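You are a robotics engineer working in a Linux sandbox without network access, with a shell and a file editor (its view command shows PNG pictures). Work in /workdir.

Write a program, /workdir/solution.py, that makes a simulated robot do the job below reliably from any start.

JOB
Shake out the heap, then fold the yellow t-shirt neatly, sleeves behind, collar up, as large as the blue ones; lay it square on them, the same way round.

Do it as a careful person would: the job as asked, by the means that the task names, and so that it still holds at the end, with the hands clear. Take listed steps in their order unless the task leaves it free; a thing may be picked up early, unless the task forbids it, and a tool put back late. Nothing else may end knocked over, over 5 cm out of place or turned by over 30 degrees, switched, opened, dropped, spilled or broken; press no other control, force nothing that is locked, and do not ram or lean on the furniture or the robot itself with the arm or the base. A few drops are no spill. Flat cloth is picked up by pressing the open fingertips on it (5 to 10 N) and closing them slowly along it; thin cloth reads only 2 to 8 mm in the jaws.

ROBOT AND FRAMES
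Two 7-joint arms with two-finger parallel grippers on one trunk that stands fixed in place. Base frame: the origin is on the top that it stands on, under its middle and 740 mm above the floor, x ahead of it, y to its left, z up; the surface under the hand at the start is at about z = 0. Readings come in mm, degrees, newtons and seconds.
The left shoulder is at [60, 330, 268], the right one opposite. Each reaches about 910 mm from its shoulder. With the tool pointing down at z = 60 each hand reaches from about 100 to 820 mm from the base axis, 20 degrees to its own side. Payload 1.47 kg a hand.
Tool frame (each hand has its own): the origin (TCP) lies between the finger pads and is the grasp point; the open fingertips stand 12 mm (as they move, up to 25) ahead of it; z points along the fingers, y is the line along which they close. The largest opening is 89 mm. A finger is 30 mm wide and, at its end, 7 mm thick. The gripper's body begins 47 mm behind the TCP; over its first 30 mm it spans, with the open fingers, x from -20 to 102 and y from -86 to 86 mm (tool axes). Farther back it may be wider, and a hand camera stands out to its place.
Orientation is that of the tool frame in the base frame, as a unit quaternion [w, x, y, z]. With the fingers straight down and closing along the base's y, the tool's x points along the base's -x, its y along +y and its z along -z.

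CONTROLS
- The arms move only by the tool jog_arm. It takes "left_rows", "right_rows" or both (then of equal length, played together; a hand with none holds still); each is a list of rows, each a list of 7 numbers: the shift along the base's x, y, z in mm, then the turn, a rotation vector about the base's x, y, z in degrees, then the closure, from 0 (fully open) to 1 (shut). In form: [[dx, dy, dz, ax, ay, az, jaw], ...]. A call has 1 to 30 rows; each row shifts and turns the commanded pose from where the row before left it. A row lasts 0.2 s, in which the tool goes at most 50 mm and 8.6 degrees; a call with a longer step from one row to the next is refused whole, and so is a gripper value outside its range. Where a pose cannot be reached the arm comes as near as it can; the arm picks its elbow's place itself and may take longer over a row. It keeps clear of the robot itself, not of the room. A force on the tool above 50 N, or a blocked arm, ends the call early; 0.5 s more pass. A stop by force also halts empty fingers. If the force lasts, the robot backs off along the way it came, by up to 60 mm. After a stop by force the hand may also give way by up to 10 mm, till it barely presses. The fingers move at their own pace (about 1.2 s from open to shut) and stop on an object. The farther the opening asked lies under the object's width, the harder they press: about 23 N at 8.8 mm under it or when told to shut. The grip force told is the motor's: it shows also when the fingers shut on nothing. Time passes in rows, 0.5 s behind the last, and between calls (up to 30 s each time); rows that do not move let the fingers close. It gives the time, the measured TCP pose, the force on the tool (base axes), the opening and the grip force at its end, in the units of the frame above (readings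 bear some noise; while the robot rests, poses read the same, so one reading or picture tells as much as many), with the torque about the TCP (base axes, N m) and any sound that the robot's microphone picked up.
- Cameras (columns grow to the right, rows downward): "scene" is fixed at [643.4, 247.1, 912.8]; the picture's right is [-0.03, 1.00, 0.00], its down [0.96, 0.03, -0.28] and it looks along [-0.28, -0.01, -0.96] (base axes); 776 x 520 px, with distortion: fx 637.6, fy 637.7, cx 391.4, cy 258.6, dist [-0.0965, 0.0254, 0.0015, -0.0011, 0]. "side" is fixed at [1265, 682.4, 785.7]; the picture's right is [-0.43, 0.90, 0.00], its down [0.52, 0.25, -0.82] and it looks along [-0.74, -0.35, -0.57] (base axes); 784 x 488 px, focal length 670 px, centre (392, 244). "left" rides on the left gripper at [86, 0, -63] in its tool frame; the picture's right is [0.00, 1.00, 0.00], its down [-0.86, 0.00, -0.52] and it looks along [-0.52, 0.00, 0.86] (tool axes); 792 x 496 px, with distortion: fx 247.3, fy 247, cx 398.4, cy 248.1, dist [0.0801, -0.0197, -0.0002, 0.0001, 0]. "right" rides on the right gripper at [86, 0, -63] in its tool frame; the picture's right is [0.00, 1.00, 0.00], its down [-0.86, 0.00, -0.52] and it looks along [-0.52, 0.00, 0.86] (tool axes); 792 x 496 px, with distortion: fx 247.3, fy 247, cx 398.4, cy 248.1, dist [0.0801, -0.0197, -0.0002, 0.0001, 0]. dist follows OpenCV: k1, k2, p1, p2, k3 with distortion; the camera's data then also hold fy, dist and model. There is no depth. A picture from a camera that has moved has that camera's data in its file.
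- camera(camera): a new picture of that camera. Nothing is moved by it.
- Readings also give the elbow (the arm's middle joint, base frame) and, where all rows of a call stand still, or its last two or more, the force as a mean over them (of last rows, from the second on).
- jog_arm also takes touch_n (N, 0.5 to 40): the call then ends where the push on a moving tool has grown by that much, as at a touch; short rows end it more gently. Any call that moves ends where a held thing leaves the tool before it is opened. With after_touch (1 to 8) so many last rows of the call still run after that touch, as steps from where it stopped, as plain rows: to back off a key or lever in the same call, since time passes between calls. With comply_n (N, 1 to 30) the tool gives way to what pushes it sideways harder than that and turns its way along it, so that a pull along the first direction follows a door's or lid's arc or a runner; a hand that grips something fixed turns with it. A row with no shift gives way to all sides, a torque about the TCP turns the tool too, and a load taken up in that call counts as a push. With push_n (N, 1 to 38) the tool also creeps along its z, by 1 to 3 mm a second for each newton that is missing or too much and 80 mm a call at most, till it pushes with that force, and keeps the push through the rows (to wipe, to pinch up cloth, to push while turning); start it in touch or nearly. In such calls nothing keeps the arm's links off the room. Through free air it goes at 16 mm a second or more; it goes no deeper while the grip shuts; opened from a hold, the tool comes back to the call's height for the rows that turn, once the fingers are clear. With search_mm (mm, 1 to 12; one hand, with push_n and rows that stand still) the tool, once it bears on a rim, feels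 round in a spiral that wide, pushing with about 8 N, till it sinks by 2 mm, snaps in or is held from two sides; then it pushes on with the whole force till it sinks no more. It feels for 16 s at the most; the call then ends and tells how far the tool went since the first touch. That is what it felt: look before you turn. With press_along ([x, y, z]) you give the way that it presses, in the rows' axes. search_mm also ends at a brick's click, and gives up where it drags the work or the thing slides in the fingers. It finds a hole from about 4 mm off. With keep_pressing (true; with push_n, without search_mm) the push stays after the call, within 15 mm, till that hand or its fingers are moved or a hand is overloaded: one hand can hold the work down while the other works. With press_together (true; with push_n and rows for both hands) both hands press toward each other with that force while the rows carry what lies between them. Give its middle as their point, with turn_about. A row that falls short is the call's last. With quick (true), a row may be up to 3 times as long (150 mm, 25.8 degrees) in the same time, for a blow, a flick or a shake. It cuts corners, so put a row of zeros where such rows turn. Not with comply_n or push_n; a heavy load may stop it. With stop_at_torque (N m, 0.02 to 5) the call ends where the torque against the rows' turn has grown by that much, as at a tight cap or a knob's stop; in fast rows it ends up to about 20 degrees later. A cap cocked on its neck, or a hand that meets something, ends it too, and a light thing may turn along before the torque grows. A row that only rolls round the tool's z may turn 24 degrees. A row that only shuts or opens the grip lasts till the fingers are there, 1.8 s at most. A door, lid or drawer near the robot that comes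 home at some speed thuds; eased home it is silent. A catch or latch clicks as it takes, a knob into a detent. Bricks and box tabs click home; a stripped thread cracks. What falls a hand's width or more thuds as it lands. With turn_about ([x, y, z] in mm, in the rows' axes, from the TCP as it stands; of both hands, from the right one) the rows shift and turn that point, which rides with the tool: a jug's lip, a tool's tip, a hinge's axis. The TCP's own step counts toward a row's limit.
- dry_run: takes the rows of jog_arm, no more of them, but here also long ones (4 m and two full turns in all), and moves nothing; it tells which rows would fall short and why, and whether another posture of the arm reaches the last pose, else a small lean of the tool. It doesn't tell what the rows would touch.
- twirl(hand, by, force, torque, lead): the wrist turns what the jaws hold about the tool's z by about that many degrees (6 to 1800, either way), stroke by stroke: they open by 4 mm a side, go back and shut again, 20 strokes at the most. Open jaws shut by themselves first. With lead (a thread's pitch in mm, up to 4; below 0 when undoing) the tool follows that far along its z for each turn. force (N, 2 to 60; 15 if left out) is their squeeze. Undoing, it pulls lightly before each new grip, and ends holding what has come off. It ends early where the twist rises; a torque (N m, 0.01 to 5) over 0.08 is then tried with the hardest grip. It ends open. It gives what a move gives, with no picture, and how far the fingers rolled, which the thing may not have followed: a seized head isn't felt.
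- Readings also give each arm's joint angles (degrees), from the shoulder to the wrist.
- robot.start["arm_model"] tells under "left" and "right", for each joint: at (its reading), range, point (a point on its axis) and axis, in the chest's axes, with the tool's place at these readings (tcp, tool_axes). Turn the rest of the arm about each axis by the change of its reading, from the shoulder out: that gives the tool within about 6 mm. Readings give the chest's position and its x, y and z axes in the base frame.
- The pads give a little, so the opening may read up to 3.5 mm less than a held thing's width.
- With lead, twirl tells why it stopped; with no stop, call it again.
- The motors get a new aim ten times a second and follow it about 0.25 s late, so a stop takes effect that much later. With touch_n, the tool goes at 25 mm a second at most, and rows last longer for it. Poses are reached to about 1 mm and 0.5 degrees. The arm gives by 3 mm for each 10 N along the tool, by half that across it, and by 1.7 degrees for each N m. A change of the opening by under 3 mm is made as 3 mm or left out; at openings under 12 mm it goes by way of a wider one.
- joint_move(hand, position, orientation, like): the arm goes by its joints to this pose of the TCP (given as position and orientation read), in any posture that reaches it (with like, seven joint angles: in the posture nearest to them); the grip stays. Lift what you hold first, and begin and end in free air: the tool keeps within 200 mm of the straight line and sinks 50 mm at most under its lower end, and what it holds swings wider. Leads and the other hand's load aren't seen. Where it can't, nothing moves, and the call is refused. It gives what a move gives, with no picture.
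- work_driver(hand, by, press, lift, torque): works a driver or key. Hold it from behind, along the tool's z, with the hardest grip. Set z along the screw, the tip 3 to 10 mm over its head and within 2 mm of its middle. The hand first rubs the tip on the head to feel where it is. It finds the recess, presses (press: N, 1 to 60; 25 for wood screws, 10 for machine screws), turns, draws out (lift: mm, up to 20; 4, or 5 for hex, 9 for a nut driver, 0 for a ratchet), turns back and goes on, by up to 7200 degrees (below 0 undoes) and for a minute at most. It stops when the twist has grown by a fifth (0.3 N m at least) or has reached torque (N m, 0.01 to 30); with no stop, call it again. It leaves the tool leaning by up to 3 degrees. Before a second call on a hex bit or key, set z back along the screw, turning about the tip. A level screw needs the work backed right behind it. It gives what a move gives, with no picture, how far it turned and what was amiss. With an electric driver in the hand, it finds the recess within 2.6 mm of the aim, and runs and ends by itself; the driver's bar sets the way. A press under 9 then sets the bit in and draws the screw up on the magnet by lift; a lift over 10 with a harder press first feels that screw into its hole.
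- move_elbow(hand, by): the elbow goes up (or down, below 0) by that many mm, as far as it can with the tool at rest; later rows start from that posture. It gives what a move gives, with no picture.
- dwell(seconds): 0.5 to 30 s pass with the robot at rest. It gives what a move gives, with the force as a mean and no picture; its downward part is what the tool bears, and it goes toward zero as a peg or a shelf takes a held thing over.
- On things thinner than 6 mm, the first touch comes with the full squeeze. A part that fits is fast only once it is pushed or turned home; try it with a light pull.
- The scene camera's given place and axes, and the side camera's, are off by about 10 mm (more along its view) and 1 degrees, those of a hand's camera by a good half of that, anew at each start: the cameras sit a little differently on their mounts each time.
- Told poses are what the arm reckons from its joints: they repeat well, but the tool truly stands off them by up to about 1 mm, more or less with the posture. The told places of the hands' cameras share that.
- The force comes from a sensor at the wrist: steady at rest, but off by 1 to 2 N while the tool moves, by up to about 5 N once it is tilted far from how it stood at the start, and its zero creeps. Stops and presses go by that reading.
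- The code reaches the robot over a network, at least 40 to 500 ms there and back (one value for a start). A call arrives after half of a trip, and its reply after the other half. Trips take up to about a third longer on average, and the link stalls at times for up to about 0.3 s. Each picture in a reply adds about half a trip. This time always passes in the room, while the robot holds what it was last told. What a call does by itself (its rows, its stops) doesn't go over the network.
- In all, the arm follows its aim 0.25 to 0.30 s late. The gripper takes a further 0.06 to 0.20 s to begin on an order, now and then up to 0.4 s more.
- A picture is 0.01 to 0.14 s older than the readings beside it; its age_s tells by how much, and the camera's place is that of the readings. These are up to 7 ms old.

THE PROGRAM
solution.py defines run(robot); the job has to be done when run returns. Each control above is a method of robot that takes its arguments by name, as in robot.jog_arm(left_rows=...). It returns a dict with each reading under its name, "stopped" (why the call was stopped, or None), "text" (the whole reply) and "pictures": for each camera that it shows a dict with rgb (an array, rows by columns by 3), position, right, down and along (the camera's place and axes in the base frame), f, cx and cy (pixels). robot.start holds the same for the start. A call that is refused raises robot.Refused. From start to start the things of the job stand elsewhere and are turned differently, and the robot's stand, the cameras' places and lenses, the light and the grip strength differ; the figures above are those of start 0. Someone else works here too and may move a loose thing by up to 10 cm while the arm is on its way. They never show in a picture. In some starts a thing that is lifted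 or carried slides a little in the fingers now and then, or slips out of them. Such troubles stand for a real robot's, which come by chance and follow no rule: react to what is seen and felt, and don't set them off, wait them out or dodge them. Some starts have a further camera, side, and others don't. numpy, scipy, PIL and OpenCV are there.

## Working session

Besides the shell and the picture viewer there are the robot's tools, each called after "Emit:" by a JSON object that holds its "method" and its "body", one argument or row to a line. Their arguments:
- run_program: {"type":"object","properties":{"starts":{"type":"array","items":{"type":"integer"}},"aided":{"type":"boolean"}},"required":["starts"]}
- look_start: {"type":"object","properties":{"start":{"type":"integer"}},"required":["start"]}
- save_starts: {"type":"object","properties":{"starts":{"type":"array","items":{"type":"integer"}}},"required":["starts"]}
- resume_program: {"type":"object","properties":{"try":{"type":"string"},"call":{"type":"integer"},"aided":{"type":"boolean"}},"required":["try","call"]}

Start 0 reads:
time: 0.0
left_position: [312.2, 442.6, 361.8]
left_orientation: [-0.001, -0.001, 1.0, 0.0]
left_force: [0.0, 0.0, 0.0]
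left_ft_torque: [0.0, 0.0, 0.0]
left_width: 88.8
left_gripper_force: 0.0
left_joint angles: [-53.2, -41.5, 18.3, 127.9, 12.0, 92.2, 141.2]
left_elbow: [-21.2, 195.0, 520.0]
right_position: [390.5, 28.7, 333.2]
right_orientation: [0.0, 0.0, 1.0, 0.0]
right_force: [0.0, 0.0, 0.0]
right_ft_torque: [0.0, 0.0, 0.0]
right_width: 88.8
right_gripper_force: 0.1
right_joint angles: [42.5, 1.7, 5.0, 97.7, -0.1, 80.6, -132.6]
right_elbow: [102.1, -285.0, 558.9]
chest position: [0.1, 0.0, 268.0]
chest axes: [[1.0, 0.0004, 0.0], [-0.0004, 1.0, 0.0], [0.0, 0.0, 1.0]]
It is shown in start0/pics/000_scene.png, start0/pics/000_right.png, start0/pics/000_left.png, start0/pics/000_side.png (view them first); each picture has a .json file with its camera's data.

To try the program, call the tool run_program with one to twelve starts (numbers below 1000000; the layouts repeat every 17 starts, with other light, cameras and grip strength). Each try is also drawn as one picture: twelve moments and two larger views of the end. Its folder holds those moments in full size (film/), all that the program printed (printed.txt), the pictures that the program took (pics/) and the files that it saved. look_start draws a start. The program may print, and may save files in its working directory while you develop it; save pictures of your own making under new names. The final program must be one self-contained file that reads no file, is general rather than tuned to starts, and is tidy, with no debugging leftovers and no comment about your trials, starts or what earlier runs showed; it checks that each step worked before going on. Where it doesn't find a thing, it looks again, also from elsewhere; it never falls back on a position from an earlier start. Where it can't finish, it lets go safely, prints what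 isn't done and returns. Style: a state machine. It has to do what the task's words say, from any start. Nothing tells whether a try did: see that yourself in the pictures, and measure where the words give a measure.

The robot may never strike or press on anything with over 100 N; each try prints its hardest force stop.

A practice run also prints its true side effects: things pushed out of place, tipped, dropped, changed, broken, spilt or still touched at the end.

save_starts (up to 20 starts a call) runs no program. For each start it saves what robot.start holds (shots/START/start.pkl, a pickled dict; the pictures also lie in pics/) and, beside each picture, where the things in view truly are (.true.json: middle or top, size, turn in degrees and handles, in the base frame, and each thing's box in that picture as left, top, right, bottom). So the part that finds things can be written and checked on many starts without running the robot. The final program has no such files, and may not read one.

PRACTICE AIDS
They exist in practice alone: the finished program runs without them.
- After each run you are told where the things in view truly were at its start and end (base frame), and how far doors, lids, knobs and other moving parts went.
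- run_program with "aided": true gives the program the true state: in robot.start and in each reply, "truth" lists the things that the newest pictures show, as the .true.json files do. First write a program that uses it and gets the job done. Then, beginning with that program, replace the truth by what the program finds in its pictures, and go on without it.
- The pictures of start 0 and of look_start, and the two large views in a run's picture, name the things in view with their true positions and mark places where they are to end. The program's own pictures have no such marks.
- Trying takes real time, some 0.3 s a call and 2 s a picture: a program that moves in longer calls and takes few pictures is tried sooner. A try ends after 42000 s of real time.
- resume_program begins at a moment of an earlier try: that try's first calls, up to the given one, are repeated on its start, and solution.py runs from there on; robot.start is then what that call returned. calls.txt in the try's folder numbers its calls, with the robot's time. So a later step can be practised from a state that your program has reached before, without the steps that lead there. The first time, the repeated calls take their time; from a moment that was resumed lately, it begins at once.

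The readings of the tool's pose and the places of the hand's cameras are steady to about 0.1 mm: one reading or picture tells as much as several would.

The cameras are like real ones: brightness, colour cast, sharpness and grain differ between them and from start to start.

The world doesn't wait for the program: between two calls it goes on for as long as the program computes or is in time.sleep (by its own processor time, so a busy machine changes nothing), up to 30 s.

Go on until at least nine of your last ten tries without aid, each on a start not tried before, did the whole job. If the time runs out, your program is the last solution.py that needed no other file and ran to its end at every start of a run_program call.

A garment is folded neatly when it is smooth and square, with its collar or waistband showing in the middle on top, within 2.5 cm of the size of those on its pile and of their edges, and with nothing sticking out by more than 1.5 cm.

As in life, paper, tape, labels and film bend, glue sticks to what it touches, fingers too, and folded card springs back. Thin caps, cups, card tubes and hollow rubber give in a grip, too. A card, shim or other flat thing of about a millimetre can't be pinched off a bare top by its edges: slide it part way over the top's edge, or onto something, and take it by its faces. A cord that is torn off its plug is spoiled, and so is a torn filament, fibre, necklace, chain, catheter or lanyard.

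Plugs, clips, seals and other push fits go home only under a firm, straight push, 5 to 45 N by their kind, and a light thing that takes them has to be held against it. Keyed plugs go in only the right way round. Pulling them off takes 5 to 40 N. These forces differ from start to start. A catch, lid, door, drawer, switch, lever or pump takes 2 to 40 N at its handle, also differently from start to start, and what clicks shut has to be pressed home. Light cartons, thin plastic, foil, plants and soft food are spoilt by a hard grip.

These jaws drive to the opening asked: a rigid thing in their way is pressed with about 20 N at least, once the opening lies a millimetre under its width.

```bash
cd /workdir; ls -laR . | head -50; nproc; free -g; python3 -V; pip list 2>/dev/null | head -50
```

```text
.:
total 16
drwxr-xr-x  4 agent agent 4096 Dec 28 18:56 .
drwxr-xr-x 22 root  root  4096 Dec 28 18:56 ..
drwxr-xr-x  2 agent agent 4096 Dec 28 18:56 pics
drwxr-xr-x  3 agent agent 4096 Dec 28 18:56 start0

./pics:
total 8
drwxr-xr-x 2 agent agent 4096 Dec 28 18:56 .
drwxr-xr-x 4 agent agent 4096 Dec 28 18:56 ..

./start0:
total 12
drwxr-xr-x 3 agent agent 4096 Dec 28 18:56 .
drwxr-xr-x 4 agent agent 4096 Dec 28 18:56 ..
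drwxr-xr-x 2 agent agent 4096 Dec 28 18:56 pics

./start0/pics:
total 1956
drwxr-xr-x 2 agent agent   4096 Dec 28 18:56 .
drwxr-xr-x 3 agent agent   4096 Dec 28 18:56 ..
-rw-r--r-- 1 agent agent    270 Jan  1  1970 000_left.json
-rw-r--r-- 1 agent agent 536044 Jan  1  1970 000_left.png
-rw-r--r-- 1 agent agent    270 Jan  1  1970 000_right.json
-rw-r--r-- 1 agent agent 434571 Jan  1  1970 000_right.png
-rw-r--r-- 1 agent agent    272 Jan  1  1970 000_scene.json
-rw-r--r-- 1 agent agent 538455 Jan  1  1970 000_scene.png
-rw-r--r-- 1 agent agent    196 Jan  1  1970 000_side.json
-rw-r--r-- 1 agent agent 458929 Jan  1  1970 000_side.png
2
               total        used        free      shared  buff/cache   available
Mem:               3           0           3           0           0           3
Swap:              0           0           0
Python 3.13.15
```

View /workdir/start0/pics/000_scene.png

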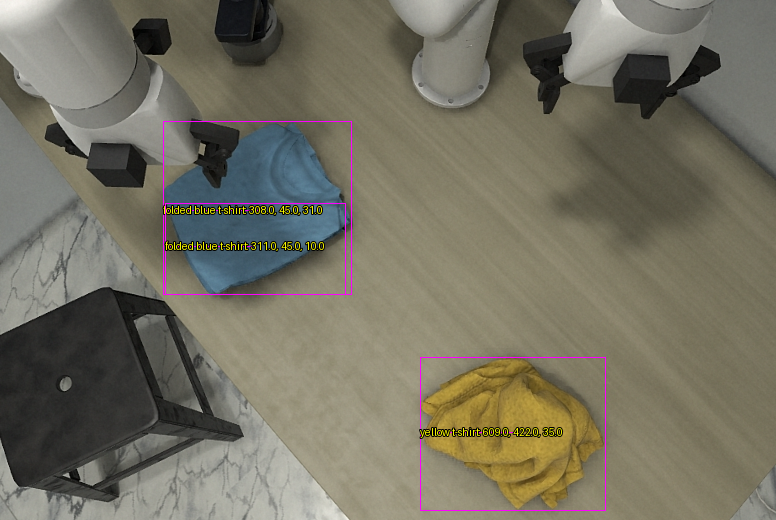

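View /workdir/start0/pics/000_side.png

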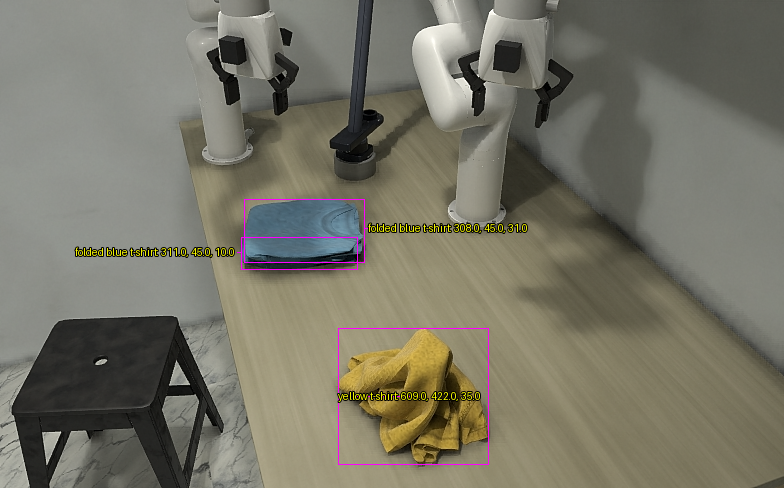

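View /workdir/start0/pics/000_left.png

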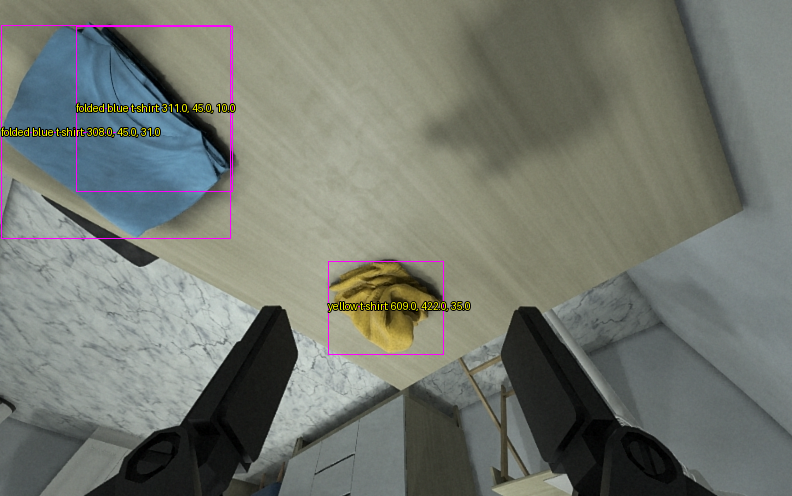

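View /workdir/start0/pics/000_right.png

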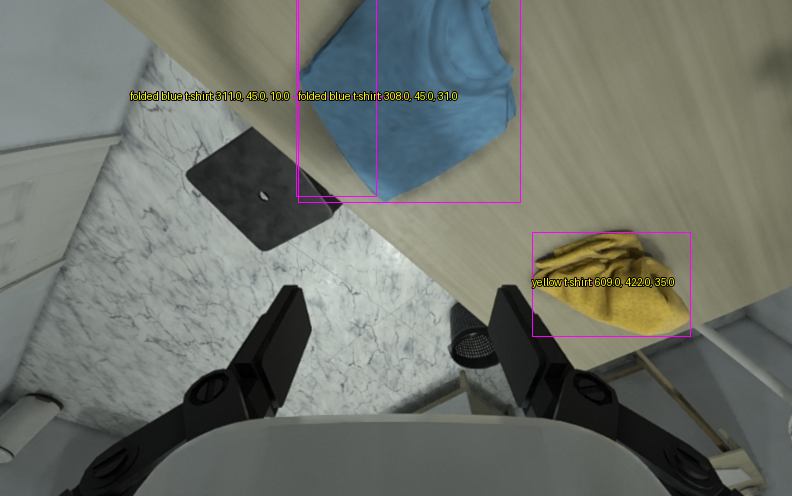

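Emit:
{"method": "save_starts", "body": {
  "starts": [0,1,2,3,4,5,6,7,8,9,10,11,12,13,14,15,16]
}}

```text
shots/0: start.pkl, pics/000_scene.true.json, pics/000_right.true.json, pics/000_left.true.json, pics/000_side.true.json
shots/1: start.pkl, pics/000_scene.true.json, pics/000_right.true.json, pics/000_left.true.json, pics/000_side.true.json
shots/2: start.pkl, pics/000_scene.true.json, pics/000_right.true.json, pics/000_left.true.json, pics/000_side.true.json
shots/3: start.pkl, pics/000_scene.true.json, pics/000_right.true.json, pics/000_left.true.json, pics/000_side.true.json
shots/4: start.pkl, pics/000_scene.true.json, pics/000_right.true.json, pics/000_left.true.json, pics/000_side.true.json
shots/5: start.pkl, pics/000_scene.true.json, pics/000_right.true.json, pics/000_left.true.json, pics/000_side.true.json
shots/6: start.pkl, pics/000_scene.true.json, pics/000_right.true.json, pics/000_left.true.json, pics/000_side.true.json
shots/7: start.pkl, pics/000_scene.true.json, pics/000_right.true.json, pics/000_left.true.json, pics/000_side.true.json
shots/8: start.pkl, pics/000_scene.true.json, pics/000_right.true.json, pics/000_left.true.json, pics/000_side.true.json
shots/9: start.pkl, pics/000_scene.true.json, pics/000_right.true.json, pics/000_left.true.json, pics/000_side.true.json
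shots/10: start.pkl, pics/000_scene.true.json, pics/000_right.true.json, pics/000_left.true.json, pics/000_side.true.json
shots/11: start.pkl, pics/000_scene.true.json, pics/000_right.true.json, pics/000_left.true.json, pics/000_side.true.json
shots/12: start.pkl, pics/000_scene.true.json, pics/000_right.true.json, pics/000_left.true.json, pics/000_side.true.json
shots/13: start.pkl, pics/000_scene.true.json, pics/000_right.true.json, pics/000_left.true.json, pics/000_side.true.json
shots/14: start.pkl, pics/000_scene.true.json, pics/000_right.true.json, pics/000_left.true.json, pics/000_side.true.json
shots/15: start.pkl, pics/000_scene.true.json, pics/000_right.true.json, pics/000_left.true.json, pics/000_side.true.json
shots/16: start.pkl, pics/000_scene.true.json, pics/000_right.true.json, pics/000_left.true.json, pics/000_side.true.json
```

```bash
cd /workdir; cat start0/pics/*.json; python3 -c "
import numpy, scipy, cv2, PIL; print(numpy.__version__, scipy.__version__, cv2.__version__, PIL.__version__)"; python3 -c "
import pkgutil; print([m.name for m in pkgutil.iter_modules() if not m.name.startswith('_')])"; which gcc g++ cc clang; ls shots shots/0 shots/0/pics
```

```text
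{"position": [225.7, 442.0, 425.9], "right": [-0.0021, 1.0, 0.0004], "down": [0.8563, 0.0016, 0.5166], "along": [0.5166, 0.0014, -0.8563], "f": 247.3, "cx": 398.4, "cy": 248.1, "fy": 247.0, "dist": [0.0801, -0.0197, -0.0002, 0.0001, 0], "model": "radial", "age_s": 0.04}{"position": [304.6, 28.0, 396.9], "right": [-0.0019, 1.0, 0.0013], "down": [0.8554, 0.0009, 0.5181], "along": [0.5181, 0.0021, -0.8554], "f": 247.3, "cx": 398.4, "cy": 248.1, "fy": 247.0, "dist": [0.0801, -0.0197, -0.0002, 0.0001, 0], "model": "radial", "age_s": 0.037}{"position": [643.4, 247.1, 912.8], "right": [-0.0282, 0.9996, 0.0], "down": [0.961, 0.0272, -0.2751], "along": [-0.275, -0.0078, -0.9614], "f": 637.6, "cx": 391.4, "cy": 258.6, "fy": 637.7, "dist": [-0.0965, 0.0254, 0.0015, -0.0011, 0], "model": "radial", "age_s": 0.046}{"position": [1265.0, 682.4, 785.7], "right": [-0.4308, 0.9024, 0.0], "down": [0.5161, 0.2464, -0.8203], "along": [-0.7403, -0.3534, -0.5719], "f": 670.4, "cx": 392.0, "cy": 244.0, "age_s": 0.042}2.3.5 1.16.1 4.12.0 12.3.0
['cv2', 'robot_link', 'abc', 'antigravity', 'argparse', 'ast', 'asyncio', 'base64', 'bdb', 'bisect', 'bz2', 'cProfile', 'calendar', 'cmd', 'code', 'codecs', 'codeop', 'collections', 'colorsys', 'compileall', 'concurrent', 'configparser', 'contextlib', 'contextvars', 'copy', 'copyreg', 'csv', 'ctypes', 'curses', 'dataclasses', 'datetime', 'dbm', 'decimal', 'difflib', 'dis', 'doctest', 'email', 'encodings', 'ensurepip', 'enum', 'filecmp', 'fileinput', 'fnmatch', 'fractions', 'ftplib', 'functools', 'genericpath', 'getopt', 'getpass', 'gettext', 'glob', 'graphlib', 'gzip', 'hashlib', 'heapq', 'hmac', 'html', 'http', 'idlelib', 'imaplib', 'importlib', 'inspect', 'io', 'ipaddress', 'json', 'keyword', 'linecache', 'locale', 'logging', 'lzma', 'mailbox', 'mimetypes',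 'modulefinder', 'multiprocessing', 'netrc', 'ntpath', 'nturl2path', 'numbers', 'opcode', 'operator', 'optparse', 'os', 'pathlib', 'pdb', 'pickle', 'pickletools', 'pkgutil', 'platform', 'plistlib', 'poplib', 'posixpath', 'pprint', 'profile', 'pstats', 'pty', 'py_compile', 'pyclbr', 'pydoc', 'pydoc_data', 'queue', 'quopri', 'random', 're', 'reprlib', 'rlcompleter', 'runpy', 'sched', 'secrets', 'selectors', 'shelve', 'shlex', 'shutil', 'signal', 'site', 'smtplib', 'socket', 'socketserver', 'sqlite3', 'sre_compile', 'sre_constants', 'sre_parse', 'ssl', 'stat', 'statistics', 'string', 'stringprep', 'struct', 'subprocess', 'symtable', 'sysconfig', 'tabnanny', 'tarfile', 'tempfile', 'test', 'textwrap', 'this', 'threading', 'timeit', 'tkinter', 'token', 'tokenize', 'tomllib', 'trace', 'traceback', 'tracemalloc', 'tty', 'turtle', 'turtledemo', 'types', 'typing', 'unittest', 'urllib', 'uuid', 'venv', 'warnings', 'wave', 'weakref', 'webbrowser', 'wsgiref', 'xml', 'xmlrpc', 'zipapp', 'zipfile', 'zipimport', 'zoneinfo', 'array', 'binascii', 'cmath', 'fcntl', 'grp', 'math', 'mmap', 'pyexpat', 'readline', 'resource', 'select', 'syslog', 'termios', 'unicodedata', 'xxlimited', 'xxlimited_35', 'xxsubtype', 'zlib', 'OpenGL', 'PIL', 'absl', 'etils', 'fsspec', 'glfw', 'importlib_resources', 'mujoco', 'numpy', 'scipy', 'typing_extensions', 'zipp']
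shots:
0
1
10
11
12
13
14
15
16
2
3
4
5
6
7
8
9

shots/0:
pics
start.pkl

shots/0/pics:
000_left.json
000_left.png
000_left.true.json
000_right.json
000_right.png
000_right.true.json
000_scene.json
000_scene.png
000_scene.true.json
000_side.json
000_side.png
000_side.true.json
which: no gcc in (/usr/local/sbin:/usr/local/bin:/usr/sbin:/usr/bin:/sbin:/bin)
which: no g++ in (/usr/local/sbin:/usr/local/bin:/usr/sbin:/usr/bin:/sbin:/bin)
which: no cc in (/usr/local/sbin:/usr/local/bin:/usr/sbin:/usr/bin:/sbin:/bin)
which: no clang in (/usr/local/sbin:/usr/local/bin:/usr/sbin:/usr/bin:/sbin:/bin)
```

```bash
cd /workdir; cat shots/0/pics/000_scene.true.json; echo; python3 -c "
import pickle,json,numpy as np
s=pickle.load(open('shots/0/start.pkl','rb'))
for k,v in s.items():
    if k=='pictures':
        for c,p in v.items(): print(c,{a:(b if a!='rgb' else b.shape) for a,b in p.items()})
    else: print(k,':',v)
"
python3 -c "
import cv2,numpy as np
for part,(a,b) in enumerate([(0,9),(9,17)]):
    ims=[cv2.resize(cv2.imread(f'shots/{i}/pics/000_scene.png'),(620,416)) for i in range(a,b)]
    for i,im in enumerate(ims): cv2.putText(im,str(a+i),(5,30),0,1,(0,0,255),2)
    while len(ims)<9: ims.append(np.zeros_like(ims[0]))
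    cv2.imwrite(f'/tmp/m{part}.jpg',np.vstack([np.hstack(ims[r*3:r*3+3]) for r in range(3)]))
"
```

```text
{"time_s": 0.0, "things": [{"name": "yellow t-shirt", "centre": [609.0, 422.0, 35.0], "corners": [[711.0, 472.0, 10.0], [623.0, 545.0, 4.0], [515.0, 427.0, 10.0], [584.0, 295.0, 3.0]], "top_z": 129.0, "own_corners": [[633.0, 345.0, 2.0], [585.0, 412.0, 1.0], [694.0, 474.0, 1.0], [562.0, 339.0, 3.0]], "lies_open": 0.18, "neck": [623.0, 527.0, 2.0], "box": [420, 357, 605, 510]}, {"name": "folded blue t-shirt", "centre": [308.0, 45.0, 31.0], "size": [215.0, 244.0, 21.0], "yaw": 34.0, "tilt": 0, "foot_top_z": [21.0, 41.0], "box": [163, 121, 351, 294]}, {"name": "folded blue t-shirt", "centre": [311.0, 45.0, 10.0], "size": [215.0, 244.0, 21.0], "yaw": 32.0, "tilt": 0, "foot_top_z": [-2.0, 22.0], "box": [165, 203, 345, 294]}]}
stopped : None
text : time: 0.0
left_position: [312.2, 442.6, 361.8]
left_orientation: [-0.001, -0.001, 1.0, 0.0]
left_force: [0.0, 0.0, 0.0]
left_ft_torque: [0.0, 0.0, 0.0]
left_width: 88.8
left_gripper_force: 0.0
left_joint angles: [-53.2, -41.5, 18.3, 127.9, 12.0, 92.2, 141.2]
left_elbow: [-21.2, 195.0, 520.0]
right_position: [390.5, 28.7, 333.2]
right_orientation: [0.0, 0.0, 1.0, 0.0]
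right_force: [0.0, 0.0, 0.0]
right_ft_torque: [0.0, 0.0, 0.0]
right_width: 88.8
right_gripper_force: 0.1
right_joint angles: [42.5, 1.7, 5.0, 97.7, -0.1, 80.6, -132.6]
right_elbow: [102.1, -285.0, 558.9]
chest position: [0.1, 0.0, 268.0]
chest axes: [[1.0, 0.0004, 0.0], [-0.0004, 1.0, 0.0], [0.0, 0.0, 1.0]]
time : 0.0
left_position : [312.2, 442.6, 361.8]
left_orientation : [-0.001, -0.001, 1.0, 0.0]
left_force : [0.0, 0.0, 0.0]
left_ft_torque : [0.0, 0.0, 0.0]
left_width : 88.8
left_gripper_force : 0.0
left_joint angles : [-53.2, -41.5, 18.3, 127.9, 12.0, 92.2, 141.2]
left_elbow : [-21.2, 195.0, 520.0]
right_position : [390.5, 28.7, 333.2]
right_orientation : [0.0, 0.0, 1.0, 0.0]
right_force : [0.0, 0.0, 0.0]
right_ft_torque : [0.0, 0.0, 0.0]
right_width : 88.8
right_gripper_force : 0.1
right_joint angles : [42.5, 1.7, 5.0, 97.7, -0.1, 80.6, -132.6]
right_elbow : [102.1, -285.0, 558.9]
chest position : [0.1, 0.0, 268.0]
chest axes : [[1.0, 0.0004, 0.0], [-0.0004, 1.0, 0.0], [0.0, 0.0, 1.0]]
scene {'position': array([643.4, 247.1, 912.8]), 'right': array([-0.0282,  0.9996,  0.    ]), 'down': array([ 0.961 ,  0.0272, -0.2751]), 'along': array([-0.275 , -0.0078, -0.9614]), 'f': 637.6, 'cx': 391.4, 'cy': 258.6, 'fy': 637.7, 'dist': array([-0.0965,  0.0254,  0.0015, -0.0011,  0.    ]), 'model': 'radial', 'age_s': 0.046, 'rgb': (520, 776, 3)}
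right {'position': array([304.6,  28. , 396.9]), 'right': array([-0.0019,  1.    ,  0.0013]), 'down': array([0.8554, 0.0009, 0.5181]), 'along': array([ 0.5181,  0.0021, -0.8554]), 'f': 247.3, 'cx': 398.4, 'cy': 248.1, 'fy': 247.0, 'dist': array([ 0.0801, -0.0197, -0.0002,  0.0001,  0.    ]), 'model': 'radial', 'age_s': 0.037, 'rgb': (496, 792, 3)}
left {'position': array([225.7, 442. , 425.9]), 'right': array([-2.1e-03,  1.0e+00,  4.0e-04]), 'down': array([0.8563, 0.0016, 0.5166]), 'along': array([ 0.5166,  0.0014, -0.8563]), 'f': 247.3, 'cx': 398.4, 'cy': 248.1, 'fy': 247.0, 'dist': array([ 0.0801, -0.0197, -0.0002,  0.0001,  0.    ]), 'model': 'radial', 'age_s': 0.04, 'rgb': (496, 792, 3)}
side {'position': array([1265. ,  682.4,  785.7]), 'right': array([-0.4308,  0.9024,  0.    ]), 'down': array([ 0.5161,  0.2464, -0.8203]), 'along': array([-0.7403, -0.3534, -0.5719]), 'f': 670.4, 'cx': 392.0, 'cy': 244.0, 'age_s': 0.042, 'rgb': (488, 784, 3)}
arm_model : {'left': {'at': [-53.18, -41.52, 18.27, 127.91, 11.96, 92.19, 141.2], 'range': [[-175.0, 175.0], [-116.0, 118.0], [-175.0, 175.0], [-3.0, 181.0], [-175.0, 175.0], [-95.0, 178.0], [-175.0, 175.0]], 'point': [[60.0, 330.0, 0.0], [60.0, 330.0, 0.0], [-56.4, 174.5, 219.4], [-20.9, 194.5, 252.5], [253.6, 394.9, 340.8], [253.6, 394.9, 340.8], [312.6, 442.6, 243.7]], 'axis': [[0.0, 0.0, -1.0], [-0.8005, 0.5993, 0.0], [0.3973, 0.5307, -0.7487], [-0.6196, 0.757, 0.2078], [-0.7782, -0.6269, -0.0367], [-0.6273, 0.7787, 0.0007], [0.0017, 0.0004, 1.0]], 'slides': [False, False, False, False, False, False, False], 'tcp': [312.4, 442.5, 93.9], 'tool_axes': [[-1.0, -0.0009, 0.0017], [-0.0009, 1.0, -0.0004], [-0.0017, -0.0004, -1.0]]}, 'right': {'at': [42.45, 1.71, 4.96, 97.68, -0.14, 80.6, -132.58], 'range': [[-175.0, 175.0], [-116.0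, 118.0], [-175.0, 175.0], [-3.0, 181.0], [-175.0, 175.0], [-95.0, 178.0], [-175.0, 175.0]], 'point': [[60.0, -330.0, 0.0], [60.0, -330.0, 0.0], [66.4, -324.1, 292.9], [101.9, -285.5, 291.3], [339.2, -27.4, 312.0], [339.2, -27.4, 312.0], [390.6, 28.6, 215.0]], 'axis': [[0.0, 0.0, 1.0], [-0.675, 0.7379, 0.0], [0.022, 0.0201, 0.9996], [-0.7363, 0.6767, 0.0026], [0.6674, 0.7267, -0.1629], [-0.7365, 0.6764, 0.0002], [0.0001, 0.0004, -1.0]], 'slides': [False, False, False, False, False, False, False], 'tcp': [390.6, 28.7, 65.2], 'tool_axes': [[-1.0, -0.0003, -0.0001], [-0.0003, 1.0, 0.0004], [0.0001, 0.0004, -1.0]]}}
```

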